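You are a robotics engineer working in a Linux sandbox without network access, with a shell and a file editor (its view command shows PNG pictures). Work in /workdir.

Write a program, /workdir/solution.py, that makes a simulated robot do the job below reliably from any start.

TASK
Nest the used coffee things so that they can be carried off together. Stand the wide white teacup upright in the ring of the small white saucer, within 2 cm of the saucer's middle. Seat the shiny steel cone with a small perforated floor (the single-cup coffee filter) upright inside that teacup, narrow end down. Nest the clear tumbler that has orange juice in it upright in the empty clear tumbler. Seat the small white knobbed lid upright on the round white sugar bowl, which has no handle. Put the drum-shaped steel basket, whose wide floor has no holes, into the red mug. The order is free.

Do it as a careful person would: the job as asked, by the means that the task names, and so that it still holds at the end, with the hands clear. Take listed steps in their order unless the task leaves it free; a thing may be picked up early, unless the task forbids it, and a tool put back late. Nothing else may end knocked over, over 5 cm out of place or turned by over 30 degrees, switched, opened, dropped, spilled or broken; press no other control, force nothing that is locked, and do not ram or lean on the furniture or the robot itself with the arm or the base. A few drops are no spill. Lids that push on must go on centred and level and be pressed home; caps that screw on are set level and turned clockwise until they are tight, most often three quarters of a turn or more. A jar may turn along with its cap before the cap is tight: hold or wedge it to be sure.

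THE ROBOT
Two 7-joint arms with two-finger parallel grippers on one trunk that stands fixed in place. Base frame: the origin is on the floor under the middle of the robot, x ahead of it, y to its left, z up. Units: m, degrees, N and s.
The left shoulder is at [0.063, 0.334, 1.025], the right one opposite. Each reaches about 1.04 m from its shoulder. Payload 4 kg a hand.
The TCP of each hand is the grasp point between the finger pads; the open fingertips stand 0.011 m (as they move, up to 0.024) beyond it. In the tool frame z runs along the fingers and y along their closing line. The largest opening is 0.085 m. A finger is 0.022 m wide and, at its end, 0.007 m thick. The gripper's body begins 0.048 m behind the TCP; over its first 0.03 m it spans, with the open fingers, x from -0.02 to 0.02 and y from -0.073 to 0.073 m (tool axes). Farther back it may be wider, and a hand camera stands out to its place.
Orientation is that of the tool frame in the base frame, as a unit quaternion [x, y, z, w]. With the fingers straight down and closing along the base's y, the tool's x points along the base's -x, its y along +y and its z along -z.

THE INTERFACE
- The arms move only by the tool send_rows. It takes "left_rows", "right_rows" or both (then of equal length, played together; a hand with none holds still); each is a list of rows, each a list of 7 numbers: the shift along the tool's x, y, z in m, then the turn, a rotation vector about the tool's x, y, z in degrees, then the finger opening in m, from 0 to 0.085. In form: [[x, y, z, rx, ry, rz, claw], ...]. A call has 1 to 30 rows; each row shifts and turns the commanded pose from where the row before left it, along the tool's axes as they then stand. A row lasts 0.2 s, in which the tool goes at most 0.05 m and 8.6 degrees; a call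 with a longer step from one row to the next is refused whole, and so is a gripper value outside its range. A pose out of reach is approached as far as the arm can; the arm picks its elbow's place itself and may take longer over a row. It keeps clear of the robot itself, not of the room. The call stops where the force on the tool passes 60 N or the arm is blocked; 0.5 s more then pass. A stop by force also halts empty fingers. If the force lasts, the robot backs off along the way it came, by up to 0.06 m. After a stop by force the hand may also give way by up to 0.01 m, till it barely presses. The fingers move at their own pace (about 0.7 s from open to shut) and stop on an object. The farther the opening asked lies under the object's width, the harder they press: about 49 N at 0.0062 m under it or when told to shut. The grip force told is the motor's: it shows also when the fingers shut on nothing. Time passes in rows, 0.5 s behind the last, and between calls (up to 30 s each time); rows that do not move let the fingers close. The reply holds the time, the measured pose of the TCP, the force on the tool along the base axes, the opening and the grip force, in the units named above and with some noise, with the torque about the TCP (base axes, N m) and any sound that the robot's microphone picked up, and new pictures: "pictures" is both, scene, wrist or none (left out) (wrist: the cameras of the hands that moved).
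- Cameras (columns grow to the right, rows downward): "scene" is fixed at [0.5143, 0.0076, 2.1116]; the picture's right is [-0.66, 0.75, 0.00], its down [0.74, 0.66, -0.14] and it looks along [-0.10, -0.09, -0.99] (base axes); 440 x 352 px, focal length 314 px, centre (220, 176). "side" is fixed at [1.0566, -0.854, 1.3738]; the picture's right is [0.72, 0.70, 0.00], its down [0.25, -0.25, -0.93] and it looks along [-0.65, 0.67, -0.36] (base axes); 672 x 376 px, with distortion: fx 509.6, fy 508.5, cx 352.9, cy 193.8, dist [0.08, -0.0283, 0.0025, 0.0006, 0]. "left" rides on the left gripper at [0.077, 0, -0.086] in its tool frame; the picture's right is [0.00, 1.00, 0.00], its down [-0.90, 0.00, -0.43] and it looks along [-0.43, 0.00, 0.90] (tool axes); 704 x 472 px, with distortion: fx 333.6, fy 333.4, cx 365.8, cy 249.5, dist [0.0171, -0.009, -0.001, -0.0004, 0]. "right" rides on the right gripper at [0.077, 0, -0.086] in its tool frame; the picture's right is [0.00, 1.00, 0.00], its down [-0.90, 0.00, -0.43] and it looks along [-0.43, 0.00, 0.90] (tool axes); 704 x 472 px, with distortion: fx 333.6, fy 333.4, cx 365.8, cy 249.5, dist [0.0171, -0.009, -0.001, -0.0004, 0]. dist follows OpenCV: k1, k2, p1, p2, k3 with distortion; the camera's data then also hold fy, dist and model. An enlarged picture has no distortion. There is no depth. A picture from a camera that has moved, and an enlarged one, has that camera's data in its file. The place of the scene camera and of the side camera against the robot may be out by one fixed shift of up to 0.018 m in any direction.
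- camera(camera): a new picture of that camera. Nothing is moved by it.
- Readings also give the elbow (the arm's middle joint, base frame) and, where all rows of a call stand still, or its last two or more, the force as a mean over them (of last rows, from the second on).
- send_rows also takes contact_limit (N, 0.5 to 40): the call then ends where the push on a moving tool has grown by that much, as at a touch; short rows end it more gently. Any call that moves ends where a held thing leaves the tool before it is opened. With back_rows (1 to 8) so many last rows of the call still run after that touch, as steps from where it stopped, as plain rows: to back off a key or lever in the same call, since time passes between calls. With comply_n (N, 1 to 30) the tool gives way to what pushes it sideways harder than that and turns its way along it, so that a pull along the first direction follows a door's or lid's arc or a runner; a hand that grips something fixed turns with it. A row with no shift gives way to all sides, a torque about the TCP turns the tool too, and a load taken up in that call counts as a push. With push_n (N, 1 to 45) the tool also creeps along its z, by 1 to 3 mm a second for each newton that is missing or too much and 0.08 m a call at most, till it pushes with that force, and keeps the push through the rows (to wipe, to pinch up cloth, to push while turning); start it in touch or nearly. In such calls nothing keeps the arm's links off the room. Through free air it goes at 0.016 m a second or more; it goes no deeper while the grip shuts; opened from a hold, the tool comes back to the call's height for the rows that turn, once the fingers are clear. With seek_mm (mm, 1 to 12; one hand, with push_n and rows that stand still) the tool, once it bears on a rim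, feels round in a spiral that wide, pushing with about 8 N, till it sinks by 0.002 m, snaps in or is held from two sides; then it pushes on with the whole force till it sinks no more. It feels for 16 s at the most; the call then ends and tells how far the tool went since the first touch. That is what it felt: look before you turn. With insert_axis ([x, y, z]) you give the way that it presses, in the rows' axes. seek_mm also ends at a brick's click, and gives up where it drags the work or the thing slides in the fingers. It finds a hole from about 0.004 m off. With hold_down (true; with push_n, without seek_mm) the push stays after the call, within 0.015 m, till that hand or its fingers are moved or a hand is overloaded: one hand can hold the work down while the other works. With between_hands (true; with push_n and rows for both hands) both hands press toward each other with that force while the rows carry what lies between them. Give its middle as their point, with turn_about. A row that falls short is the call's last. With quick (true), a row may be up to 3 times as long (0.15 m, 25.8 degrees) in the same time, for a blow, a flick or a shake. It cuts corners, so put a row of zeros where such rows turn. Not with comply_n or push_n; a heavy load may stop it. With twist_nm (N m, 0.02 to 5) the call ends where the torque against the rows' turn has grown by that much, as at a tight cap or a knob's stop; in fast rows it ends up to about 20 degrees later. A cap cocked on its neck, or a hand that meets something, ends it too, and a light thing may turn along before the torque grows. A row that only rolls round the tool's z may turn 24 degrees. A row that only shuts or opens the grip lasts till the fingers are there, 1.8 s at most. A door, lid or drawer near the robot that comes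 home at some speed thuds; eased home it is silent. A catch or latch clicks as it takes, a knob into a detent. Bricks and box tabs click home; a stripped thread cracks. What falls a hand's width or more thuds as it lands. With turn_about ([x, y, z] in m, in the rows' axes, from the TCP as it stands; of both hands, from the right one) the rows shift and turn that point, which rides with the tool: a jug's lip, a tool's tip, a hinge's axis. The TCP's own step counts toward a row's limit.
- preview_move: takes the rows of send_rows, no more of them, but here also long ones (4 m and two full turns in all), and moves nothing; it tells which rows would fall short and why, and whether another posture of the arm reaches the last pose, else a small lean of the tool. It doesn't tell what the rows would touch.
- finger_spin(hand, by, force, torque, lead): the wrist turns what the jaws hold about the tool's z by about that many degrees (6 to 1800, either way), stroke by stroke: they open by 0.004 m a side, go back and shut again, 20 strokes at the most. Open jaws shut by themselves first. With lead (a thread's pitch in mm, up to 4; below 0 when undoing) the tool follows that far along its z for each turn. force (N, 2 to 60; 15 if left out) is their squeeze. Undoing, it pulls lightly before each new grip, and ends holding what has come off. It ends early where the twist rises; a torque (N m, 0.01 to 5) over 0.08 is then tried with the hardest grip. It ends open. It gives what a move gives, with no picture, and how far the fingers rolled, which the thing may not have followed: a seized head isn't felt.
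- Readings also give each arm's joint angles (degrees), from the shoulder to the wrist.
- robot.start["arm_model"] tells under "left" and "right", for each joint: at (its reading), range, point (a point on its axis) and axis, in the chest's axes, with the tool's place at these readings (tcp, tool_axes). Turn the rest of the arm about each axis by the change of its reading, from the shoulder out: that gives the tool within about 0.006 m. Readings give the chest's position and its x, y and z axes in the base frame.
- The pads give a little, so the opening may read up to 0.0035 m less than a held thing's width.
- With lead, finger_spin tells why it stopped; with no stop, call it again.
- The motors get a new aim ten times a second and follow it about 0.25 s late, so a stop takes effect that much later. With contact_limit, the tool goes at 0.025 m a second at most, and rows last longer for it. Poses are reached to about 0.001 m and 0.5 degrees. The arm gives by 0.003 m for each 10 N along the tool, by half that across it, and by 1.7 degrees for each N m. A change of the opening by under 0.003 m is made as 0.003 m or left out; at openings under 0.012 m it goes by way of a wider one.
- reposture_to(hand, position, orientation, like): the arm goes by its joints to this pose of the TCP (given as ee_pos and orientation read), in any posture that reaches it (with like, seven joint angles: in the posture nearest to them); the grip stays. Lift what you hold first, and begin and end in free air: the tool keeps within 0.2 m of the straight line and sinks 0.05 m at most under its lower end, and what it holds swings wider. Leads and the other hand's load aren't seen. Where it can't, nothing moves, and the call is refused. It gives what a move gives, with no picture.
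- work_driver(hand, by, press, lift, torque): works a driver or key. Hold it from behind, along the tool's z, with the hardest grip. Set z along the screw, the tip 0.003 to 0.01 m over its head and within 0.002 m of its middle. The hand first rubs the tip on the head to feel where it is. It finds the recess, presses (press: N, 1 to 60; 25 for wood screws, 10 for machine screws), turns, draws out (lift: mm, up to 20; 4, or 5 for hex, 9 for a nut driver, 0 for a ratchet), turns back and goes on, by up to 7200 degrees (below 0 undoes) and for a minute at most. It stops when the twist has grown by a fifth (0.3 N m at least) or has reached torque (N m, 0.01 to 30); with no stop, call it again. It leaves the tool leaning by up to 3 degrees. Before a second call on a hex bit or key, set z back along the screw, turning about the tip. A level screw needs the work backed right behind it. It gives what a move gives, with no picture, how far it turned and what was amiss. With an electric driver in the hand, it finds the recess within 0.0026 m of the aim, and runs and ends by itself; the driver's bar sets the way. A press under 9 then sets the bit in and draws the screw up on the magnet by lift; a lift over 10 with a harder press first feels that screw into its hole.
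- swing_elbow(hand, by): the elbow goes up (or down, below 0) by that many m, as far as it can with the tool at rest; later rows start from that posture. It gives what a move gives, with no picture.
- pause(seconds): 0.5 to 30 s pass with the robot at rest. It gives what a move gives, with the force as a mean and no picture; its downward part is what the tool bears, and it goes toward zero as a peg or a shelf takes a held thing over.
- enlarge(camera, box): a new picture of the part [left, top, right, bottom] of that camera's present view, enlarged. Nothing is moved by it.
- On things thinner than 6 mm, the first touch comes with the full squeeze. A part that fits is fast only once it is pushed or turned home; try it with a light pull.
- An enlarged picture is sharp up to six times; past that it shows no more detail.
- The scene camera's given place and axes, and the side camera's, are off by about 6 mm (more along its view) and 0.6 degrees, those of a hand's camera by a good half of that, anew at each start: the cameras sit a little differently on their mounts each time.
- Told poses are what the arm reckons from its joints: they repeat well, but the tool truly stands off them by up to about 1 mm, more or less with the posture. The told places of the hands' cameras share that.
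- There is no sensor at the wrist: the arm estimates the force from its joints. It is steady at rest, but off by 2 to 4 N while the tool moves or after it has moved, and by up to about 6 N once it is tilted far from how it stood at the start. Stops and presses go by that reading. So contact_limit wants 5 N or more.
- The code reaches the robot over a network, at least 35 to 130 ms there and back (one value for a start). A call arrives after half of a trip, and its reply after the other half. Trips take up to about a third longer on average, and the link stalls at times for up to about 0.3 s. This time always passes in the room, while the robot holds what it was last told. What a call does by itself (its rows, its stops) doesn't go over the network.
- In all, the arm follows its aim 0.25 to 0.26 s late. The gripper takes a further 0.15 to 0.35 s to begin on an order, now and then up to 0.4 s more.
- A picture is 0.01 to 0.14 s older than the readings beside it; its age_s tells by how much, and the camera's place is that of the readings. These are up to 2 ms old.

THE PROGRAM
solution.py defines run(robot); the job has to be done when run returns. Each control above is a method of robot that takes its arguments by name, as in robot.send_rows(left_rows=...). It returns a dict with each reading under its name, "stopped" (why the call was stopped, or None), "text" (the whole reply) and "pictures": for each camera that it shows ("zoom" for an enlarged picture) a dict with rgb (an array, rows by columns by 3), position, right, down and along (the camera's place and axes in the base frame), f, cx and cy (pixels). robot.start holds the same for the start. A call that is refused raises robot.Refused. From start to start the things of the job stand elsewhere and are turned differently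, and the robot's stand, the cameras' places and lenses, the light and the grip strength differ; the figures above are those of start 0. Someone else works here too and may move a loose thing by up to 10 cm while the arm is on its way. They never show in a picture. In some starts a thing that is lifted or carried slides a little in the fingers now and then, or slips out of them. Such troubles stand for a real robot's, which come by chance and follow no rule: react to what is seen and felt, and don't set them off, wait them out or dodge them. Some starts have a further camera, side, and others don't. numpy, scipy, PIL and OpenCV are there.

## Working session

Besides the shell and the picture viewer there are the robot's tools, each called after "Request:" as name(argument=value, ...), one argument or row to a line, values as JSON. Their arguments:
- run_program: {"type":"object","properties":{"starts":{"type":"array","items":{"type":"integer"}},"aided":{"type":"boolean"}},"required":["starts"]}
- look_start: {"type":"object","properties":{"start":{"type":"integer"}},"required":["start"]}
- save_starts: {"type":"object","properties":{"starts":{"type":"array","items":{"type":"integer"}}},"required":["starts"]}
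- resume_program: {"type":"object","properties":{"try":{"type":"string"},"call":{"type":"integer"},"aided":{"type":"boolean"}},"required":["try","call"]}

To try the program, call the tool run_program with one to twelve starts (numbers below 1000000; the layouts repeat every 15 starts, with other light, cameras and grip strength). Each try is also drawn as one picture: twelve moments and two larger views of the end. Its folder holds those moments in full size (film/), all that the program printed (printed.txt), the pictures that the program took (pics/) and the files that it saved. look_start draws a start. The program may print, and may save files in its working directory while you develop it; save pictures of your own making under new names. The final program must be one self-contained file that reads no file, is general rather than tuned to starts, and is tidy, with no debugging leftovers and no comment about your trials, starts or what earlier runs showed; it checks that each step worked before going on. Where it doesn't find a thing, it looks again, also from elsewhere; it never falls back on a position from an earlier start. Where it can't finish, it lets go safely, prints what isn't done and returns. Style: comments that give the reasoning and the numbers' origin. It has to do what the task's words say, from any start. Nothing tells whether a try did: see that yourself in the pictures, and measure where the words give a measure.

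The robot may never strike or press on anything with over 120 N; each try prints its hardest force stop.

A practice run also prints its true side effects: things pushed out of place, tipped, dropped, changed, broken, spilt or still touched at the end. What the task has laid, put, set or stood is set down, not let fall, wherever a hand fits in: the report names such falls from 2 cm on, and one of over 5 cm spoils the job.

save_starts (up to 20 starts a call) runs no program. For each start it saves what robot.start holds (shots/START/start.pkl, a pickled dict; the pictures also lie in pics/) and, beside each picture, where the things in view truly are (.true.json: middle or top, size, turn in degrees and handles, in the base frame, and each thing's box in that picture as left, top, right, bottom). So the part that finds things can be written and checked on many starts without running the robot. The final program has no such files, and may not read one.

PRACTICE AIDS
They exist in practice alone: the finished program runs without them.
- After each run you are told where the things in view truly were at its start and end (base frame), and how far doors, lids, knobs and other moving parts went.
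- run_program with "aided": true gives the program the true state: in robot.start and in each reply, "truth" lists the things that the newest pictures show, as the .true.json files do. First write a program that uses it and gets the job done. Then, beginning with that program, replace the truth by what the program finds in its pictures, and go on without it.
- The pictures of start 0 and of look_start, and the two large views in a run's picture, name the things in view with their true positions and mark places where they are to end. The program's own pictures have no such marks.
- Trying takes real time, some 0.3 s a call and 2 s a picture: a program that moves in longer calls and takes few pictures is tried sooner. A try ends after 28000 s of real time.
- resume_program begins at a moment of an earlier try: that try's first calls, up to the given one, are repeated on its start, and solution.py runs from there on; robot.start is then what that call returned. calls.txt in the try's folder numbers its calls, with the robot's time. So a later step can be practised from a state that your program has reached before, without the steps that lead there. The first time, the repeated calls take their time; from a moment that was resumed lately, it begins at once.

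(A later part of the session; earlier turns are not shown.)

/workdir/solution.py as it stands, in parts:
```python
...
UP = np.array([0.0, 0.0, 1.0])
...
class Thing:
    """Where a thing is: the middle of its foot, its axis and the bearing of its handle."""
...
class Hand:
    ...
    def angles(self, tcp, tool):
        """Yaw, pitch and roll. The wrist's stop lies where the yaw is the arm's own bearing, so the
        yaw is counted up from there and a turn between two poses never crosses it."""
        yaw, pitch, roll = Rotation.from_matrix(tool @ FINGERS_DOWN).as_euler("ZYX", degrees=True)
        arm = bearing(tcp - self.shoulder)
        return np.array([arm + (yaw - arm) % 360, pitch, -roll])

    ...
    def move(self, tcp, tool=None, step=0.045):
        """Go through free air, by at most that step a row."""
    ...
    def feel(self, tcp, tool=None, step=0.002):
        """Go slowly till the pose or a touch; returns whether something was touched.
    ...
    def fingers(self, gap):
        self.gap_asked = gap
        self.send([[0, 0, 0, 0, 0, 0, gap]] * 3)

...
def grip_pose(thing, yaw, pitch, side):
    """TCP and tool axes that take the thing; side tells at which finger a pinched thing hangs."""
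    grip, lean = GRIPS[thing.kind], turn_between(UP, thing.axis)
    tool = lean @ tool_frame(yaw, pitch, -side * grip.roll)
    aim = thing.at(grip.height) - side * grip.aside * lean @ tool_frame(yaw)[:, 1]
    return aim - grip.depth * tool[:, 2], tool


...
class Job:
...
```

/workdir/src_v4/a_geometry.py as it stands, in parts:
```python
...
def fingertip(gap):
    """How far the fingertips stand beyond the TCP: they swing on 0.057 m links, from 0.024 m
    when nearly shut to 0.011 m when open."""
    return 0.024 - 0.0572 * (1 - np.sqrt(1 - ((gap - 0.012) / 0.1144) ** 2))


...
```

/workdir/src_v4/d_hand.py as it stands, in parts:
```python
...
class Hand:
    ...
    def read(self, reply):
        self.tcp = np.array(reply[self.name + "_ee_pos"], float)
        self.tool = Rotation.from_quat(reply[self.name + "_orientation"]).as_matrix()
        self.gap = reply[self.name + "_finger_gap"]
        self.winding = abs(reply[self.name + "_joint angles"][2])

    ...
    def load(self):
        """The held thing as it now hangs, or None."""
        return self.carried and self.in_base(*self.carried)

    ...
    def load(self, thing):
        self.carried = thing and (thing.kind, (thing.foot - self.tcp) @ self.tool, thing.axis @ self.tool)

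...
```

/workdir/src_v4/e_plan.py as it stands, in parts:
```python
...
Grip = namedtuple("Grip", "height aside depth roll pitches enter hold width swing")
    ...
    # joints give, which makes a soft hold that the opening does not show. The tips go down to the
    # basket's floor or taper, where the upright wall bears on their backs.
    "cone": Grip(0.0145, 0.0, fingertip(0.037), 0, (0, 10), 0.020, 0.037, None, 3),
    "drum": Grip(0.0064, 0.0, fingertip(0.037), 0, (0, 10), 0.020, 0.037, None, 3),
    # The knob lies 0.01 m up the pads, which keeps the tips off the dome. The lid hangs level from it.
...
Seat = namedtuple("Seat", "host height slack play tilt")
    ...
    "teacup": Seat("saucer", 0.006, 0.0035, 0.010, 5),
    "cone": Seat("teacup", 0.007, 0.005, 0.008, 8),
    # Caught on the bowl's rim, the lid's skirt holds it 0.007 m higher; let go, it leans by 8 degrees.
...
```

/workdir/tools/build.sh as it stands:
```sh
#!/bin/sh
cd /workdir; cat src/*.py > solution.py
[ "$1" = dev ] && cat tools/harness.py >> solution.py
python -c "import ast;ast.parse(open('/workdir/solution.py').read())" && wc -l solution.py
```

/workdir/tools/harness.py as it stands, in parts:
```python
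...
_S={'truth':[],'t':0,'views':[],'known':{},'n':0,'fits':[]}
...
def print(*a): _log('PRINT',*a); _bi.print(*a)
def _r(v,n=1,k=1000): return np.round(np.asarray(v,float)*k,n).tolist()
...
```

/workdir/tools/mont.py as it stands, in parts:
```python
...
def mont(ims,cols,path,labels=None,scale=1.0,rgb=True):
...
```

View /workdir/runs/046_start1017/film.png

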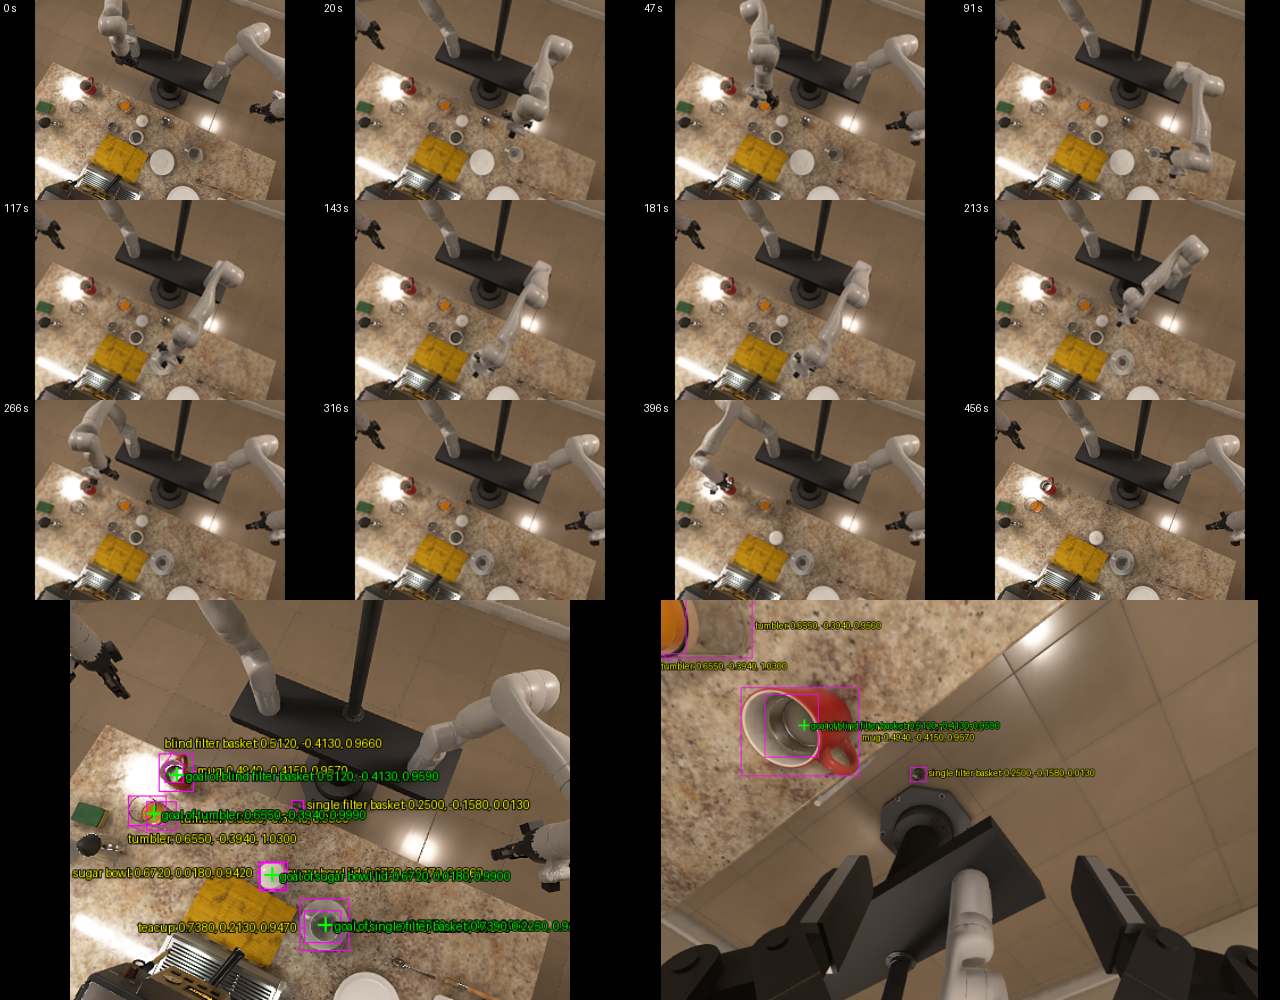

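```bash
cd /workdir; sed -n 55,175p runs/046_start1017/calls.txt | awk '{printf "%s %s %s; ",$1,$2,substr($4,1,3)}'; echo; ls runs/046_start1017/pics | grep png | tr '\n' ' '; cat tools/mont.py
```

```text
55 115.2 sen; 56 117.2 sen; 57 117.2 cam; 58 118.2 sen; 59 118.3 cam; 60 120.4 sen; 61 120.5 cam; 62 121.7 sen; 63 121.8 cam; 64 122.6 sen; 65 124.9 sen; 66 127.3 sen; 67 128.7 sen; 68 128.7 cam; 69 130.7 sen; 70 130.8 cam; 71 134.0 sen; 72 134.1 cam; 73 135.9 sen; 74 136.7 sen; 75 140.7 sen; 76 140.8 cam; 77 143.3 sen; 78 144.5 sen; 79 144.6 cam; 80 146.2 sen; 81 146.9 sen; 82 150.6 sen; 83 150.7 cam; 84 152.5 sen; 85 153.6 sen; 86 153.7 cam; 87 155.5 sen; 88 156.2 sen; 89 160.2 sen; 90 160.2 cam; 91 162.1 sen; 92 163.3 sen; 93 163.4 cam; 94 165.2 sen; 95 165.9 sen; 96 169.9 sen; 97 170.0 cam; 98 171.8 sen; 99 172.9 sen; 100 173.0 cam; 101 174.8 sen; 102 175.6 sen; 103 179.4 sen; 104 179.4 cam; 105 181.2 sen; 106 182.5 sen; 107 182.6 cam; 108 184.3 sen; 109 185.1 sen; 110 189.1 sen; 111 189.2 cam; 112 191.0 sen; 113 192.1 sen; 114 192.2 cam; 115 193.8 sen; 116 194.6 sen; 117 198.3 sen; 118 198.4 cam; 119 200.2 sen; 120 201.3 sen; 121 201.4 cam; 122 203.2 sen; 123 204.0 sen; 124 207.8 sen; 125 207.8 cam; 126 208.4 cam; 127 210.3 sen; 128 212.6 sen; 129 212.7 cam; 130 214.8 sen; 131 216.3 sen; 132 217.9 sen; 133 219.1 sen; 134 219.9 sen; 135 221.0 sen; 136 221.0 cam; 137 223.0 sen; 138 223.1 cam; 139 225.1 sen; 140 225.1 cam; 141 227.1 sen; 142 227.1 cam; 143 230.2 sen; 144 230.2 cam; 145 232.0 sen; 146 232.0 cam; 147 234.6 sen; 148 234.7 cam; 149 237.1 sen; 150 237.1 cam; 151 238.9 sen; 152 239.0 cam; 153 241.6 sen; 154 241.7 cam; 155 245.6 sen; 156 245.7 cam; 157 248.5 sen; 158 248.6 cam; 159 250.6 sen; 160 250.6 cam; 161 253.2 sen; 162 257.5 rep; 163 261.1 sen; 164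 261.2 cam; 165 263.7 sen; 166 263.7 cam; 167 266.1 sen; 168 266.2 cam; 169 269.5 sen; 170 269.6 cam; 171 273.4 sen; 172 273.4 cam; 173 276.3 sen; 174 276.4 cam; 175 278.5 sen; 
000_left.png 000_right.png 000_scene.png 000_side.png 007_left.png 009_left.png 012_left.png 014_left.png 017_left.png 019_left.png 022_left.png 027_right.png 030_right.png 032_right.png 034_right.png 037_right.png 039_right.png 041_right.png 047_left.png 049_left.png 055_left.png 057_left.png 061_left.png 071_left.png 073_left.png 075_left.png 077_left.png 083_left.png 085_left.png 088_left.png 092_left.png 096_left.png 100_left.png 104_left.png 108_left.png 112_left.png 116_left.png 120_left.png 124_left.png 128_left.png 132_left.png 136_left.png 140_left.png 144_left.png 148_left.png 149_left.png 153_left.png 160_left.png 162_left.png 165_left.png 167_left.png 169_left.png 171_left.png 173_left.png 176_left.png 178_left.png 180_left.png 182_left.png 184_left.png 187_left.png 191_right.png 193_right.png 196_right.png 198_right.png 200_right.png 202_right.png 204_right.png 209_left.png 211_left.png 213_left.png 216_left.png 218_left.png 220_left.png 222_left.png 227_right.png 229_right.png 231_right.png 233_right.png 235_right.png 238_right.png 240_right.png 244_left.png 246_left.png 252_left.png 254_left.png 256_left.png 264_left.png 266_left.png 271_right.png 273_right.png 278_right.png 280_right.png 282_right.png 287_right.png 292_right.png 294_right.png 296_right.png 298_right.png 303_right.png 305_right.png 308_right.png 316_right.png 318_right.png 320_right.png 322_right.png 324_right.png 326_right.png 329_right.png 331_right.png 334_left.png 336_left.png import cv2,numpy as np
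def mont(ims,cols,path,labels=None,scale=1.0,rgb=True):
    ims=[np.ascontiguousarray(i[...,::-1] if rgb else i) for i in ims]
    if scale!=1: ims=[cv2.resize(i,None,fx=scale,fy=scale,interpolation=cv2.INTER_AREA if scale<1 else cv2.INTER_CUBIC) for i in ims]
    H=max(i.shape[0] for i in ims);W=max(i.shape[1] for i in ims)
    ims=[cv2.copyMakeBorder(i,0,H-i.shape[0],0,W-i.shape[1],0) for i in ims]
    if labels:
        for i,l in zip(ims,labels):
            cv2.putText(i,str(l),(4,14),0,0.45,(0,0,0),3);cv2.putText(i,str(l),(4,14),0,0.45,(0,255,255),1)
    while len(ims)%cols: ims.append(np.zeros((H,W,3),np.uint8))
    cv2.imwrite(path,np.vstack([np.hstack(ims[r:r+cols]) for r in range(0,len(ims),cols)]))
```

```bash
cd /workdir && python - <<'E'
import sys; sys.path.insert(0,'tools')
from mont import mont
import cv2
n=[83,85,88,92,96,100,116,140,144,148,153,160]
ims=[cv2.imread(f'runs/046_start1017/pics/{i:03d}_left.png')[100:472,120:620] for i in n]
mont(ims,4,'view/m1017.png',n,0.8,rgb=False)
E
```

```text
(no output)
```

View /workdir/view/m1017.png

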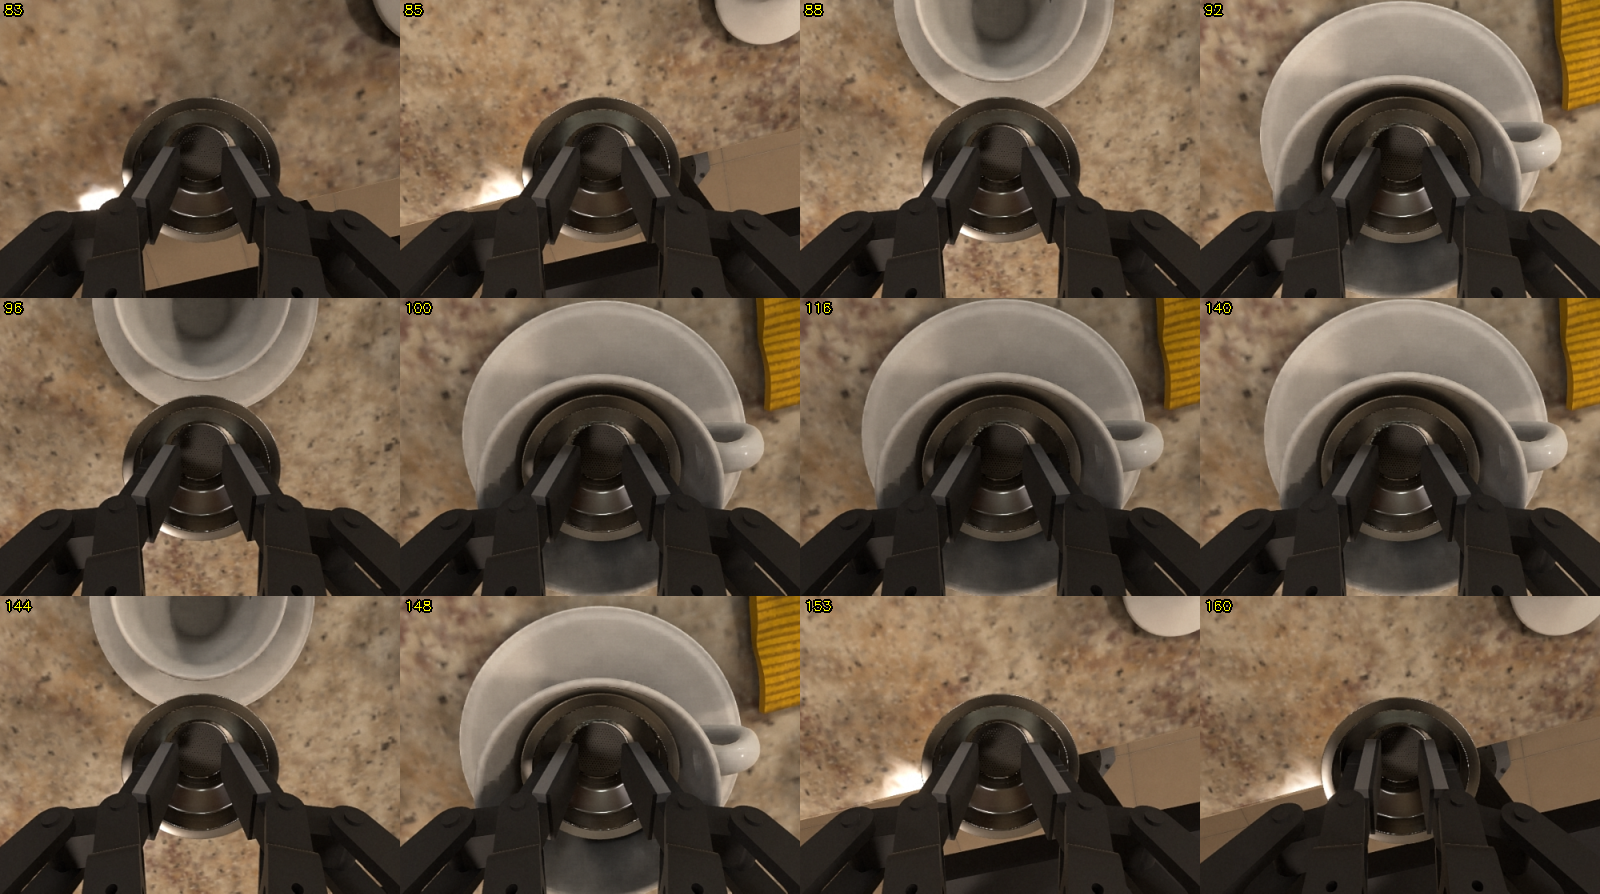

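```bash
cd /workdir && cp solution.py tools/final_v4.py && cat > tools/exp_cone.py <<'E'

def state():
    return '; '.join(f"{k} {_r(c,0)} t{t} {f}" for k,c,t,f in _S['truth'] if k in('cone','teacup'))
def _run0(robot):
    job=Job(robot); hand=job.hands[0]
    r=robot.pause(seconds=0.5); print(state()); print(_r(hand.tcp),hand.angles(hand.tcp,hand.tool).round(1),hand.gap,r['left_contact_force'],r['left_gripper_force'],r['left_joint angles'])
    robot.camera(camera='side'); robot.camera(camera='left')
E
tools/build.sh dev; cat tools/exp_cone.py >> solution.py
```

```text
1126 solution.py
```

Request:
resume_program(
  try="046_start1017",
  call=75,
  aided=true,
)

```text
start 1017: the program ran to its end; ended at 142 s after 3 calls; force stops 0; side effects: single basket is still touched; teacup is still touched; picture: runs/047_start1017/film.png
truly, at the start (base frame, m): teacup middle [0.613, 0.372, 0.941], turned -90.0 degrees; saucer middle [0.737, 0.223, 0.92], turned -91.0 degrees; single filter basket middle [0.502, 0.141, 0.923], turned 131.0 degrees; teacup top [0.613, 0.384, 0.917], turned -90.0 degrees; sugar bowl lid middle [0.559, 0.0, 0.928], turned -111.0 degrees; sugar bowl middle [0.672, 0.018, 0.942], turned -179.0 degrees; tumbler middle [0.52, -0.138, 0.956], turned -127.0 degrees; tumbler middle [0.655, -0.394, 0.956], turned 166.0 degrees; blind filter basket middle [0.673, -0.151, 0.922], turned -80.0 degrees; mug middle [0.494, -0.415, 0.957], turned -173.0 degrees
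truly, at the end (base frame, m): teacup middle [0.738, 0.213, 0.947], turned -92.0 degrees; saucer middle [0.737, 0.223, 0.92], turned -91.0 degrees; single filter basket middle [0.736, 0.225, 0.943], turned 130.0 degrees; teacup top [0.738, 0.225, 0.923], turned -92.0 degrees; sugar bowl lid middle [0.559, 0.0, 0.928], turned -111.0 degrees; sugar bowl middle [0.672, 0.018, 0.942], turned -179.0 degrees; tumbler middle [0.52, -0.138, 0.956], turned -127.0 degrees; tumbler middle [0.655, -0.394, 0.956], turned 166.0 degrees; blind filter basket middle [0.673, -0.151, 0.922], turned -80.0 degrees; mug middle [0.494, -0.415, 0.957], turned -173.0 degrees; side plate middle [0.9, 0.43, 0.92], turned -90.0 degrees; yellow microfibre cloth middle [0.823, -0.025, 0.915], its own corners [[0.732, 0.129, 0.916], [0.723, -0.164, 0.925], [0.917, -0.18, 0.914], [0.924, 0.123, 0.913]], 98% lying open; teaspoon middle [0.745, 0.52, 0.917], turned -87.0 degrees; drip tray middle [1.002, 0.0, 0.939], turned -90.0 degrees; knock box middle [1.07, 0.298, 0.967], turned -75.0 degrees; portafilter middle [0.977, 0.018, 1.086], turned -105.0 degrees
truly, parts that move: power button slides from 0 (shut) to 2 (open) mm: -0 at the start, -0 to -0 on the way, -0 at the end; one-cup button slides from 0 (shut) to 2 (open) mm: -0 at the start, -0 to -0 on the way, -0 at the end; two-cup button slides from 0 (shut) to 2 (open) mm: -0 at the start, -0 to -0 on the way, -0 at the end; hot water button slides from 0 (shut) to 2 (open) mm: -0 at the start, -0 to -0 on the way, -0 at the end; grind size dial turns from 0 (shut) to 120 (open) degrees: 60 at the start, 60 to 60 on the way, 60 at the end; steam knob turns from 0 (shut) to 90 (open) degrees: 0 at the start, 0 to 0 on the way, 0 at the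 end; kitchen scale tare button slides from 0 (shut) to 2 (open) mm: -0 at the start, -0 to -0 on the way, -0 at the end; top drawer slides from 0 (shut) to 475 (open) mm: 0 at the start, 0 to 0 on the way, 0 at the end
teacup [738.0, 225.0, 947.0] t0 [0.916, 0.978]; cone [736.0, 225.0, 943.0] t1 [0.93, 0.957]
[733.0, 225.4, 964.8] [164.5  12.    0.2] 0.0372 [-0.6, -1.0, 0.5] 0.0 [4.9, 47.0, -8.1, 51.6, 5.3, 69.8, 4.4]
```

Request:
resume_program(
  try="046_start1017",
  call=131,
  aided=true,
)

```text
start 1017: the program ran to its end; ended at 218 s after 3 calls; force stops 0; side effects: single basket is still touched; picture: runs/048_start1017/film.png
truly, at the start (base frame, m): teacup middle [0.613, 0.372, 0.941], turned -90.0 degrees; saucer middle [0.737, 0.223, 0.92], turned -91.0 degrees; single filter basket middle [0.502, 0.141, 0.923], turned 131.0 degrees; teacup top [0.613, 0.384, 0.917], turned -90.0 degrees; sugar bowl lid middle [0.559, 0.0, 0.928], turned -111.0 degrees; sugar bowl middle [0.672, 0.018, 0.942], turned -179.0 degrees; tumbler middle [0.52, -0.138, 0.956], turned -127.0 degrees; tumbler middle [0.655, -0.394, 0.956], turned 166.0 degrees; blind filter basket middle [0.673, -0.151, 0.922], turned -80.0 degrees; mug middle [0.494, -0.415, 0.957], turned -173.0 degrees
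truly, at the end (base frame, m): teacup middle [0.738, 0.213, 0.947], turned -91.0 degrees; saucer middle [0.737, 0.223, 0.92], turned -91.0 degrees; single filter basket middle [0.499, 0.142, 0.923], turned 130.0 degrees; teacup top [0.739, 0.225, 0.923], turned -91.0 degrees; sugar bowl lid middle [0.559, 0.0, 0.928], turned -111.0 degrees; sugar bowl middle [0.672, 0.018, 0.942], turned -179.0 degrees; tumbler middle [0.52, -0.138, 0.956], turned -127.0 degrees; tumbler middle [0.655, -0.394, 0.956], turned 166.0 degrees; blind filter basket middle [0.673, -0.151, 0.922], turned -80.0 degrees; mug middle [0.494, -0.415, 0.957], turned -173.0 degrees; yellow microfibre cloth middle [0.823, -0.025, 0.915], its own corners [[0.732, 0.129, 0.916], [0.723, -0.164, 0.925], [0.917, -0.18, 0.914], [0.924, 0.123, 0.913]], 98% lying open; teaspoon middle [0.745, 0.52, 0.917], turned -87.0 degrees
truly, parts that move: grind button slides from 0 (shut) to 2 (open) mm: -0 at the start, -0 to -0 on the way, -0 at the end; power button slides from 0 (shut) to 2 (open) mm: -0 at the start, -0 to -0 on the way, -0 at the end; grind size dial turns from 0 (shut) to 120 (open) degrees: 60 at the start, 60 to 60 on the way, 60 at the end
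teacup [738.0, 225.0, 947.0] t0 [0.916, 0.978]; cone [499.0, 142.0, 923.0] t1 [0.91, 0.937]
[495.7, 142.5, 944.9] [165.1  11.9   0.4] 0.0376 [0.6, -0.2, 1.4] 0.0 [19.6, 20.9, -6.7, 102.2, 6.9, 45.6, -15.1]
```

Request:
resume_program(
  try="046_start1017",
  call=133,
  aided=true,
)

```text
start 1017: the program ran to its end; ended at 220 s after 3 calls; force stops 0; side effects: single basket is still touched; picture: runs/049_start1017/film.png
truly, at the start (base frame, m): teacup middle [0.613, 0.372, 0.941], turned -90.0 degrees; saucer middle [0.737, 0.223, 0.92], turned -91.0 degrees; single filter basket middle [0.502, 0.141, 0.923], turned 131.0 degrees; teacup top [0.613, 0.384, 0.917], turned -90.0 degrees; sugar bowl lid middle [0.559, 0.0, 0.928], turned -111.0 degrees; sugar bowl middle [0.672, 0.018, 0.942], turned -179.0 degrees; tumbler middle [0.52, -0.138, 0.956], turned -127.0 degrees; tumbler middle [0.655, -0.394, 0.956], turned 166.0 degrees; blind filter basket middle [0.673, -0.151, 0.922], turned -80.0 degrees; mug middle [0.494, -0.415, 0.957], turned -173.0 degrees
truly, at the end (base frame, m): teacup middle [0.738, 0.213, 0.947], turned -91.0 degrees; saucer middle [0.737, 0.223, 0.92], turned -91.0 degrees; single filter basket middle [0.498, 0.142, 0.944], turned 132.0 degrees; teacup top [0.739, 0.225, 0.923], turned -91.0 degrees; sugar bowl lid middle [0.559, 0.0, 0.928], turned -111.0 degrees; sugar bowl middle [0.672, 0.018, 0.942], turned -179.0 degrees; tumbler middle [0.52, -0.138, 0.956], turned -127.0 degrees; tumbler middle [0.655, -0.394, 0.956], turned 166.0 degrees; blind filter basket middle [0.673, -0.151, 0.922], turned -80.0 degrees; mug middle [0.494, -0.415, 0.957], turned -173.0 degrees; yellow microfibre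 cloth middle [0.823, -0.025, 0.915], its own corners [[0.732, 0.129, 0.916], [0.723, -0.164, 0.925], [0.917, -0.18, 0.914], [0.924, 0.123, 0.913]], 98% lying open; teaspoon middle [0.745, 0.52, 0.917], turned -87.0 degrees
teacup [738.0, 225.0, 947.0] t0 [0.916, 0.978]; cone [498.0, 142.0, 944.0] t0 [0.931, 0.957]
[495.7, 142.6, 965.2] [165.1  11.9   0.4] 0.02 [-2.0, -1.0, -0.9] 0.0 [19.4, 19.5, -7.0, 100.1, 6.5, 49.1, -14.6]
```

```bash
cd /workdir && cat > tools/exp_cone.py <<'E'

def state():
    return ' '.join(f"{k} {_r(c,0)} t{t}" for k,c,t,f in _S['truth'] if k in('cone',))
def _run0(robot):
    job=Job(robot); hand=job.hands[0]; hand.gap_asked=0.037; p0=hand.tcp.copy(); t0=hand.tool.copy()
    for deeper in (0,0.001,0.002,0.003):
      for gap in (0.013,0.020):
        hand.move(p0-deeper*UP,t0,step=0.005); hand.fingers(0.037); hand.move(p0-deeper*UP,t0); z=hand.tcp[2]
        hand.fingers(gap); g=hand.gap; hand.move(hand.tcp+0.021*UP,step=0.01); print(deeper,gap,g,round(z,4),state())
        hand.move(p0+0.003*UP,t0,step=0.005); hand.fingers(0.013)
E
tools/build.sh dev; cat tools/exp_cone.py >> solution.py
```

```text
1126 solution.py
```

Request:
resume_program(
  try="046_start1017",
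  call=131,
  aided=true,
)

```text
start 1017: the program ran to its end; ended at 295 s after 56 calls; force stops 0; side effects: none; picture: runs/050_start1017/film.png
truly, at the start (base frame, m): teacup middle [0.613, 0.372, 0.941], turned -90.0 degrees; saucer middle [0.737, 0.223, 0.92], turned -91.0 degrees; single filter basket middle [0.502, 0.141, 0.923], turned 131.0 degrees; teacup top [0.613, 0.384, 0.917], turned -90.0 degrees; sugar bowl lid middle [0.559, 0.0, 0.928], turned -111.0 degrees; sugar bowl middle [0.672, 0.018, 0.942], turned -179.0 degrees; tumbler middle [0.52, -0.138, 0.956], turned -127.0 degrees; tumbler middle [0.655, -0.394, 0.956], turned 166.0 degrees; blind filter basket middle [0.673, -0.151, 0.922], turned -80.0 degrees; mug middle [0.494, -0.415, 0.957], turned -173.0 degrees
truly, at the end (base frame, m): teacup middle [0.738, 0.213, 0.947], turned -91.0 degrees; saucer middle [0.737, 0.223, 0.92], turned -91.0 degrees; single filter basket middle [0.494, 0.143, 0.923], turned 121.0 degrees; teacup top [0.739, 0.225, 0.923], turned -91.0 degrees; sugar bowl lid middle [0.559, 0.0, 0.928], turned -111.0 degrees; sugar bowl middle [0.672, 0.018, 0.942], turned -179.0 degrees; tumbler middle [0.52, -0.138, 0.956], turned -127.0 degrees; tumbler middle [0.655, -0.394, 0.956], turned 166.0 degrees; blind filter basket middle [0.673, -0.151, 0.922], turned -80.0 degrees; mug middle [0.494, -0.415, 0.957], turned -173.0 degrees; yellow microfibre cloth middle [0.823, -0.025, 0.915], its own corners [[0.732, 0.129, 0.916], [0.723, -0.164, 0.925], [0.917, -0.18, 0.914], [0.924, 0.123, 0.913]], 98% lying open; teaspoon middle [0.745, 0.52, 0.917], turned -87.0 degrees
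0 0.013 0.0124 0.9449 cone [499.0, 142.0, 923.0] t0
0 0.02 0.02 0.9452 cone [496.0, 142.0, 923.0] t0
0.001 0.013 0.0128 0.9444 cone [496.0, 142.0, 923.0] t0
0.001 0.02 0.0192 0.9456 cone [497.0, 143.0, 944.0] t1
0.002 0.013 0.0124 0.9433 cone [496.0, 142.0, 923.0] t0
0.002 0.02 0.0188 0.9437 cone [495.0, 142.0, 923.0] t0
0.003 0.013 0.0128 0.9417 cone [495.0, 143.0, 923.0] t0
0.003 0.02 0.0188 0.9423 cone [494.0, 143.0, 923.0] t0
```

```bash
cd /workdir && cat > tools/exp_cone.py <<'E'

def cone(): return [t for t in _S['truth'] if t[0]=='cone'][0]
def _run0(robot):
    job=Job(robot); hand=job.hands[0]; hand.fingers(0.006); hand.move(hand.tcp+0.02*UP,step=0.01)
    g=np.random.default_rng(2); R={0.02:'',0.012:'',0.006:''}
    for k in range(24):
      off=np.r_[g.uniform(-0.002,0.002,2),g.uniform(-0.003,0.001)]; pitch=g.choice([0,10,13])
      for gap in R:
        tcp,tool=grip_pose(Thing('cone',np.r_[cone()[1][:2],0.910]),165+g.uniform(-20,20),pitch,1)
        hand.move(tcp+off+0.02*UP,tool); hand.feel(tcp+off,tool,step=0.005); hand.fingers(0.037); hand.fingers(gap)
        hand.move(hand.tcp+0.021*UP,step=0.01); c=cone(); stuck=c[1][2]>0.926
        R[gap]+=f"X{pitch}" if stuck else '.'
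        hand.gap_asked=0.006
        if stuck: hand.move(hand.tcp-0.017*UP,step=0.005); hand.fingers(0.0); hand.move(hand.tcp+0.021*UP,step=0.01); hand.gap_asked=0.006
    print(R)
E
tools/build.sh dev; cat tools/exp_cone.py >> solution.py
```

```text
1126 solution.py
```

Request:
resume_program(
  try="046_start1017",
  call=131,
  aided=true,
)

```text
start 1017: the program ran to its end; ended at 767 s after 365 calls; force stops 0; side effects: single basket tipped; single basket was dropped, not set down; picture: runs/051_start1017/film.png
truly, at the start (base frame, m): teacup middle [0.613, 0.372, 0.941], turned -90.0 degrees; saucer middle [0.737, 0.223, 0.92], turned -91.0 degrees; single filter basket middle [0.502, 0.141, 0.923], turned 131.0 degrees; teacup top [0.613, 0.384, 0.917], turned -90.0 degrees; sugar bowl lid middle [0.559, 0.0, 0.928], turned -111.0 degrees; sugar bowl middle [0.672, 0.018, 0.942], turned -179.0 degrees; tumbler middle [0.52, -0.138, 0.956], turned -127.0 degrees; tumbler middle [0.655, -0.394, 0.956], turned 166.0 degrees; blind filter basket middle [0.673, -0.151, 0.922], turned -80.0 degrees; mug middle [0.494, -0.415, 0.957], turned -173.0 degrees
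truly, at the end (base frame, m): teacup middle [0.738, 0.213, 0.947], turned -91.0 degrees; saucer middle [0.737, 0.223, 0.92], turned -91.0 degrees; single filter basket middle [0.387, 0.147, 0.013], turned 18.0 degrees; teacup top [0.739, 0.225, 0.923], turned -91.0 degrees; sugar bowl lid middle [0.559, 0.0, 0.928], turned -111.0 degrees; sugar bowl middle [0.672, 0.018, 0.942], turned -179.0 degrees; tumbler middle [0.52, -0.138, 0.956], turned -127.0 degrees; tumbler middle [0.655, -0.394, 0.956], turned 166.0 degrees; blind filter basket middle [0.673, -0.151, 0.922], turned -80.0 degrees; mug middle [0.494, -0.415, 0.957], turned -173.0 degrees
{0.02: '.......X13................', 0.012: '........................', 0.006: '........................'}
```

```bash
cd /workdir && grep -n "\*cone" runs/051_start1017/log.txt | sed 's/ gf=.*j=\[[^]]*\]//; s/STOP.*\*cone/STOP *cone/' | cut -c1-190 | awk 'NR%4==1' | head -30; echo ...; grep -n "\*cone" runs/051_start1017/log.txt | sed 's/ gf=.*j=\[[^]]*\]//; s/STOP.*\*cone/STOP *cone/' | cut -c1-190 | tail -8
```

```text
5:[5 223.0]   l fingers<_run0 n=3 p=[0.4943, 0.1422, 0.9474] gap=0.0376   *cone [0.498, 0.141, 0.923] tilt 1 foot 0.909
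16:[16 240.2]   l fingers<_run0 n=3 p=[0.4899, 0.1426, 0.9481] gap=0.0068   *cone [0.493, 0.141, 0.923] tilt 0 foot 0.91
30:[30 261.3]   l fingers<_run0 n=3 p=[0.4876, 0.1374, 0.9465] gap=0.0372   *cone [0.488, 0.137, 0.924] tilt 2 foot 0.909
40:[40 278.4]   l fingers<_run0 n=3 p=[0.4812, 0.1379, 0.9463] gap=0.0376   *cone [0.484, 0.137, 0.923] tilt 1 foot 0.909
51:[51 295.3]   l fingers<_run0 n=3 p=[0.4758, 0.1382, 0.9473] gap=0.0196   *cone [0.479, 0.137, 0.923] tilt 0 foot 0.91
70:[70 324.6]   l fingers<_run0 n=3 p=[0.468, 0.1409, 0.9457] gap=0.0376   *cone [0.469, 0.141, 0.923] tilt 0 foot 0.91
85:[85 347.8]   l fingers<_run0 n=3 p=[0.4663, 0.1431, 0.9465] gap=0.0372   *cone [0.466, 0.143, 0.924] tilt 1 foot 0.909
100:[100 370.0]   l fingers<_run0 n=3 p=[0.4662, 0.1457, 0.9462] gap=0.0376   *cone [0.465, 0.146, 0.924] tilt 2 foot 0.909
112:[112 389.7]   l move<_run0 n=3 p=[0.4597, 0.1497, 0.9646] gap=0.0208   *cone [0.46, 0.149, 0.944] tilt 0 foot 0.931
128:[128 413.0]   l fingers<_run0 n=3 p=[0.4489, 0.1453, 0.947] gap=0.038   *cone [0.451, 0.145, 0.923] tilt 1 foot 0.91
144:[144 437.5]   l fingers<_run0 n=3 p=[0.4407, 0.1474, 0.9443] gap=0.0196   *cone [0.444, 0.147, 0.924] tilt 9 foot 0.903
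153:[153 451.5]   l fingers<_run0 n=3 p=[0.4388, 0.1484, 0.9444] gap=0.038   *cone [0.441, 0.148, 0.923] tilt 4 foot 0.907
163:[163 466.5]   l fingers<_run0 n=3 p=[0.44, 0.1453, 0.9463] gap=0.0372   *cone [0.442, 0.145, 0.924] tilt 8 foot 0.904
173:[173 482.0]   l fingers<_run0 n=3 p=[0.4431, 0.1458, 0.9458] gap=0.0372   *cone [0.445, 0.145, 0.924] tilt 6 foot 0.906
183:[183 497.6]   l fingers<_run0 n=3 p=[0.4435, 0.1485, 0.9464] gap=0.0376   *cone [0.445, 0.147, 0.923] tilt 1 foot 0.91
194:[194 515.2]   l fingers<_run0 n=3 p=[0.4383, 0.1486, 0.9438] gap=0.0124   *cone [0.442, 0.148, 0.923] tilt 0 foot 0.91
208:[208 536.5]   l fingers<_run0 n=3 p=[0.4416, 0.1467, 0.9469] gap=0.0376   *cone [0.441, 0.147, 0.924] tilt 4 foot 0.908
215:[215 547.1]   l move<_run0 n=3 p=[0.4408, 0.1437, 0.9682] gap=0.0068   *cone [0.435, 0.143, 0.922] tilt 27 foot 0.889
219:[219 553.8]   l fingers<_run0 n=3 p=[0.4299, 0.1435, 0.9443] gap=0.0204   *cone [0.432, 0.144, 0.922] tilt 15 foot 0.896
223:[223 559.4]   l fingers<_run0 n=3 p=[0.4261, 0.1473, 0.9436] gap=0.0368   *cone [0.429, 0.147, 0.922] tilt 10 foot 0.9
227:[227 565.1]   l feel<_run0 n=5 p=[0.4242, 0.1529, 0.9425] gap=0.0064   *cone [0.387, 0.147, 0.013] tilt 180 foot 0.0 heard: thud
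...
220:[220 555.0]   l move<_run0 n=3 p=[0.4297, 0.1439, 0.9653] gap=0.0204   *cone [0.432, 0.147, 0.921] tilt 28 foot 0.886
221:[221 556.3]   l move<_run0 n=1 p=[0.4275, 0.1471, 0.9634] gap=0.0064   *cone [0.429, 0.148, 0.918] tilt 34 foot 0.88
222:[222 557.7]   l feel<_run0 n=4 p=[0.4258, 0.1482, 0.9434] gap=0.0064   *cone [0.426, 0.149, 0.918] tilt 26 foot 0.884
223:[223 559.4]   l fingers<_run0 n=3 p=[0.4261, 0.1473, 0.9436] gap=0.0368   *cone [0.429, 0.147, 0.922] tilt 10 foot 0.9
224:[224 561.2]   l fingers<_run0 n=3 p=[0.427, 0.1481, 0.9437] gap=0.0124   *cone [0.427, 0.148, 0.92] tilt 18 foot 0.892
225:[225 562.4]   l move<_run0 n=3 p=[0.4265, 0.1482, 0.964] gap=0.0124   *cone [0.429, 0.151, 0.918] tilt 32 foot 0.882
226:[226 563.5]   l move<_run0 n=3 p=[0.4248, 0.153, 0.9649] gap=0.0064   *cone [0.423, 0.151, 0.914] tilt 34 foot 0.877
227:[227 565.1]   l feel<_run0 n=5 p=[0.4242, 0.1529, 0.9425] gap=0.0064   *cone [0.387, 0.147, 0.013] tilt 180 foot 0.0 heard: thud
```

```bash
cd /workdir && python - <<'E'
p='src/e_plan.py'; s=open(p).read()
s=s.replace('''    # basket's floor or taper, where the upright wall bears on their backs.
    "cone": Grip(0.0145, 0.0, fingertip(0.037), 0, (0, 10), 0.020, 0.037, None, 3),
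    "drum": Grip(0.0064, 0.0, fingertip(0.037), 0, (0, 10), 0.020, 0.037, None, 3),''','''    # basket's floor or taper, where the upright wall bears on their backs. They come and go all
    # but shut, so that their corners stay 0.004 m clear of the cone's neck and cannot jam in it.
    "cone": Grip(0.0145, 0.0, fingertip(0.037), 0, (0, 10), 0.008, 0.037, None, 3),
    "drum": Grip(0.0064, 0.0, fingertip(0.037), 0, (0, 10), 0.008, 0.037, None, 3),''')
s=s.replace('''    "cone": Seat("teacup", 0.007, 0.005, 0.008, 8),''','''    # The knuckles of a pitched hand meet the cup's rim up to 0.01 m short, which the slack takes
    # in. Caught on that rim by its flange, the cone would be 0.029 m short.
    "cone": Seat("teacup", 0.007, 0.015, 0.008, 8),''')
open(p,'w').write(s)
E
for k in teacup lid; do echo $k; grep -h "LOWER $k" runs/01[45]_*/log.txt runs/02[17]_*/log.txt | awk '{print $5,$6,$NF}' | sed 's/put True //' | tr '\n' ' '; echo; done
python - <<'E'
import glob,pickle,collections,numpy as np
S=collections.defaultdict(list)
for f in glob.glob('/workdir/runs/02[17]_*/dev.pkl')+glob.glob('/workdir/runs/015_*/dev.pkl'):
    for x in pickle.load(open(f,'rb'))['fits']:
        if x['err'] is not None and np.linalg.norm(x['err'])<0.006: S[x['kind'],x['who'],x['up']].append(x['score'])
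for k in sorted(S): a=np.sort(S[k]); print(k,len(a),a[:3].round(2),np.median(a).round(2))
E
```

```text
teacup
-3.0] 1.7] -0.8] -0.8] -0.8] 0.2] put False -4.2] put False -3.8] -3.5] -2.3] put False -4.4] put False -5.0] put False -4.8] -3.4] -3.2] 0.7] -0.0] 2.6] -0.2] 1.0] -2.6] -0.6] -2.6] -2.3] -0.1] -0.6] -0.9] -0.5] -2.9] -0.4] -0.6] -0.0] 0.2] -0.7] -0.7] 0.4] 1.7] -0.9] 0.8] -0.4] 0.3] 
lid
0.3] 0.4] 0.8] 0.3] 0.1] 0.5] 0.5] -0.9] 0.0] 0.0] 0.5] 0.7] 1.8] 1.0] 1.0] 0.8] 1.0] 0.2] -0.0] -0.2] 0.7] 0.7] -0.0] 0.5] 0.6] 0.3] 1.3] 0.1] 1.9] 0.0] -1.1] -0.9] 0.1] -2.1] 0.9] 0.2] 0.2] 1.3] -2.1] 
('bowl', 'confirm', 'put') 33 [0.61 0.62 0.63] 0.72
('cone', 'check_load', 'lift') 60 [0.42 0.44 0.44] 0.5
('cone', 'check_load', 'lower') 1 [0.44] 0.44
('cone', 'check_load', 'put') 31 [0.46 0.47 0.48] 0.51
('cone', 'confirm', 'take') 63 [0.49 0.49 0.49] 0.59
('cone', 'inspect', 'attempt') 32 [0.69 0.69 0.69] 0.72
('cone', 'inspect', 'transfer') 30 [0.69 0.69 0.69] 0.73
('drum', 'check_load', 'lift') 59 [0.49 0.51 0.51] 0.56
('drum', 'check_load', 'lower') 1 [0.38] 0.38
('drum', 'check_load', 'put') 32 [0.35 0.49 0.51] 0.56
('drum', 'confirm', 'take') 61 [0.48 0.5  0.5 ] 0.59
('glass', 'confirm', 'put') 30 [0.53 0.56 0.57] 0.6
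('juice', 'check_load', 'lift') 62 [0.44 0.46 0.46] 0.51
('juice', 'check_load', 'put') 30 [0.46 0.46 0.46] 0.51
('juice', 'check_load', 'put_back') 2 [0.64 0.65] 0.64
('juice', 'confirm', 'take') 64 [0.58 0.58 0.61] 0.68
('juice', 'inspect', 'attempt') 32 [0.75 0.77 0.79] 0.84
('juice', 'inspect', 'transfer') 30 [0.75 0.77 0.79] 0.84
('lid', 'check_load', 'lift') 66 [0.42 0.44 0.48] 0.64
('lid', 'check_load', 'lower') 2 [0.47 0.54] 0.51
('lid', 'check_load', 'put') 33 [0.52 0.56 0.57] 0.61
('lid', 'confirm', 'take') 72 [0.35 0.36 0.38] 0.69
('lid', 'inspect', 'attempt') 31 [0.63 0.65 0.67] 0.72
('lid', 'inspect', 'locate') 2 [0.67 0.68] 0.67
('lid', 'inspect', 'transfer') 33 [0.64 0.64 0.65] 0.7
('mug', 'confirm', 'inspect') 62 [0.85 0.88 0.88] 0.96
('mug', 'confirm', 'put') 61 [0.45 0.51 0.52] 0.68
('saucer', 'confirm', 'inspect') 62 [0.89 0.91 0.91] 0.99
('saucer', 'confirm', 'put') 35 [0.64 0.66 0.68] 0.79
('teacup', 'check_load', 'lift') 58 [0.47 0.49 0.49] 0.55
('teacup', 'check_load', 'put') 28 [0.51 0.52 0.52] 0.56
('teacup', 'confirm', 'inspect') 62 [0.82 0.83 0.85] 0.89
('teacup', 'confirm', 'put') 61 [0.39 0.4  0.4 ] 0.55
('teacup', 'confirm', 'take') 62 [0.59 0.6  0.62] 0.71
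('teacup', 'inspect', 'attempt') 32 [0.87 0.87 0.89] 0.92
('teacup', 'inspect', 'transfer') 30 [0.84 0.85 0.85] 0.88
```

```bash
cd /workdir && grep -l "LOWER teacup put False" runs/*/log.txt; for r in $(grep -l "LOWER teacup put False" runs/01[45]*/log.txt runs/02[17]*/log.txt); do echo == $r; grep -n "PLAN teacup" $r; grep -B3 "LOWER teacup" $r | sed 's/ j=\[[^]]*\]//; s/STOP.*along as t/STOP/' | cut -c1-200 | head -26; done; for s in 1002 1009; do sed -n 33,100p runs/035_start$s/calls.txt | awk '{printf "%s",substr($4,1,1)}'; echo; done
```

```text
runs/015_start45/log.txt
runs/015_start49/log.txt
== runs/015_start45/log.txt
28:[32 58.0] PLAN teacup left 195 0 1 [180.   0.  -8.]
[50 104.6]   l move<lower n=1 p=[0.6472, 0.2973, 1.0047] gap=0.0044 gf=45.4 F=[1.3, 0.1, -0.7]   *teacup [0.648, 0.258, 0.974] tilt 3 foot 0.94
[51 108.2]   l feel<lower n=15 p=[0.6475, 0.297, 0.9773] gap=0.0044 gf=45.9 F=[-1.4, 0.8, 2.8]   *teacup [0.649, 0.257, 0.948] tilt 2 foot 0.914
[52 108.2] fit check_load<lower teacup v[21] score 0.59 moved [-0.3, -1.1, 0.0] tilt 0.8 | err [-4.0, -6.5, -4.8] true tilt 2
[52 108.2] LOWER teacup put False [0.1, -2.2, -4.2]
--
[57 113.8]   l move<lower n=1 p=[0.6464, 0.2973, 1.0041] gap=0.0044 gf=46.3 F=[-0.3, 0.9, -0.3]   *teacup [0.648, 0.258, 0.974] tilt 3 foot 0.94
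[58 117.4]   l feel<lower n=15 p=[0.6478, 0.2977, 0.9775] gap=0.0044 gf=45.7 F=[-0.1, -0.2, 2.8]   *teacup [0.649, 0.258, 0.948] tilt 2 foot 0.914
[59 117.4] fit check_load<lower teacup v[23] score 0.59 moved [-0.1, -0.0, -0.1] tilt 0.4 | err [-3.3, -5.9, -4.5] true tilt 2
[59 117.4] LOWER teacup put False [0.3, -0.4, -3.8]
--
[64 123.0]   l move<lower n=1 p=[0.6481, 0.298, 1.0049] gap=0.0044 gf=45.9 F=[-1.3, 0.3, 1.5]   *teacup [0.65, 0.258, 0.975] tilt 3 foot 0.94
[65 126.6]   l feel<lower n=15 p=[0.6485, 0.2973, 0.9777] gap=0.0044 gf=45.5 F=[0.1, 0.9, 1.7]   *teacup [0.649, 0.258, 0.948] tilt 3 foot 0.913
[66 126.6] fit check_load<lower teacup v[25] score 0.58 moved [0.5, 1.0, 0.9] tilt 0.8 | err [-2.4, -5.9, -4.1] true tilt 3
[66 126.6] LOWER teacup put True [1.0, -0.1, -3.5]
== runs/015_start49/log.txt
28:[32 58.5] PLAN teacup left 210 0 1 [195.   0.  -8.]
[51 107.3]   l move<lower n=1 p=[0.6596, 0.3218, 1.0057] gap=0.0052 gf=44.2 F=[-1.7, 0.6, -1.7]   *teacup [0.67, 0.284, 0.974] tilt 3 foot 0.94
[52 110.9]   l feel<lower n=15 p=[0.66, 0.3228, 0.9783] gap=0.0052 gf=45.2 F=[0.6, 0.0, 0.6]   *teacup [0.671, 0.285, 0.948] tilt 2 foot 0.914
[53 110.9] fit check_load<lower teacup v[21] score 0.58 moved [-0.1, 0.5, 0.9] tilt 0.2 | err [-2.0, -6.4, -5.3] true tilt 2
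[53 110.9] LOWER teacup put False [0.7, 0.6, -4.4]
--
[58 116.4]   l move<lower n=1 p=[0.6594, 0.3215, 1.0051] gap=0.0052 gf=45.3 F=[-1.6, -0.2, -1.0]   *teacup [0.67, 0.284, 0.974] tilt 3 foot 0.94
[59 119.9]   l feel<lower n=15 p=[0.6598, 0.3219, 0.9786] gap=0.0052 gf=44.6 F=[-2.4, 0.5, 3.1]   *teacup [0.67, 0.284, 0.948] tilt 3 foot 0.914
[60 119.9] fit check_load<lower teacup v[23] score 0.58 moved [-0.9, -1.3, -0.6] tilt 1.3 | err [-1.9, -7.1, -5.9] true tilt 3
[60 119.9] LOWER teacup put False [-0.9, -1.4, -5.0]
--
[65 125.1]   l move<lower n=1 p=[0.6603, 0.3215, 1.0062] gap=0.0052 gf=44.8 F=[-1.5, 0.4, -2.0]   *teacup [0.671, 0.284, 0.975] tilt 3 foot 0.941
[66 128.7]   l feel<lower n=15 p=[0.6607, 0.322, 0.9784] gap=0.0052 gf=45.0 F=[-1.9, 1.1, 2.3]   *teacup [0.671, 0.284, 0.948] tilt 3 foot 0.914
[67 128.7] fit check_load<lower teacup v[25] score 0.58 moved [-0.2, -0.0, 0.6] tilt 0.2 | err [-1.3, -6.3, -5.7] true tilt 3
[67 128.7] LOWER teacup put False [0.2, -0.7, -4.8]
--
[71 133.8]   l move<travel n=3 p=[0.6579, 0.32, 1.0153] gap=0.0052 gf=44.8 F=[-1.5, -0.6, -2.1]   *teacup [0.668, 0.282, 0.985] tilt 2 foot 0.951
[72 135.4]   l move<lower n=1 p=[0.6582, 0.3201, 1.0019] gap=0.0052 gf=45.3 F=[-0.2, -0.2, -1.4]   *teacup [0.669, 0.282, 0.971] tilt 2 foot 0.938
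[73 139.1]   l feel<lower n=14 p=[0.6586, 0.3206, 0.9769] gap=0.0052 gf=44.6 F=[-1.5, 1.1, 1.0] STOP  *teacup [0.669, 0.282, 0.947] tilt 1 foot 0.915
[73 139.1] LOWER teacup put True [1.0, -0.1, -3.4]
csrscscscscscscscscscscscscscscsrscscscscscscscsrscscsssscscsscsssss
srscscscscscscscscscscscscscscsrscscscscscscscsrscscsssscscsscssssss
```

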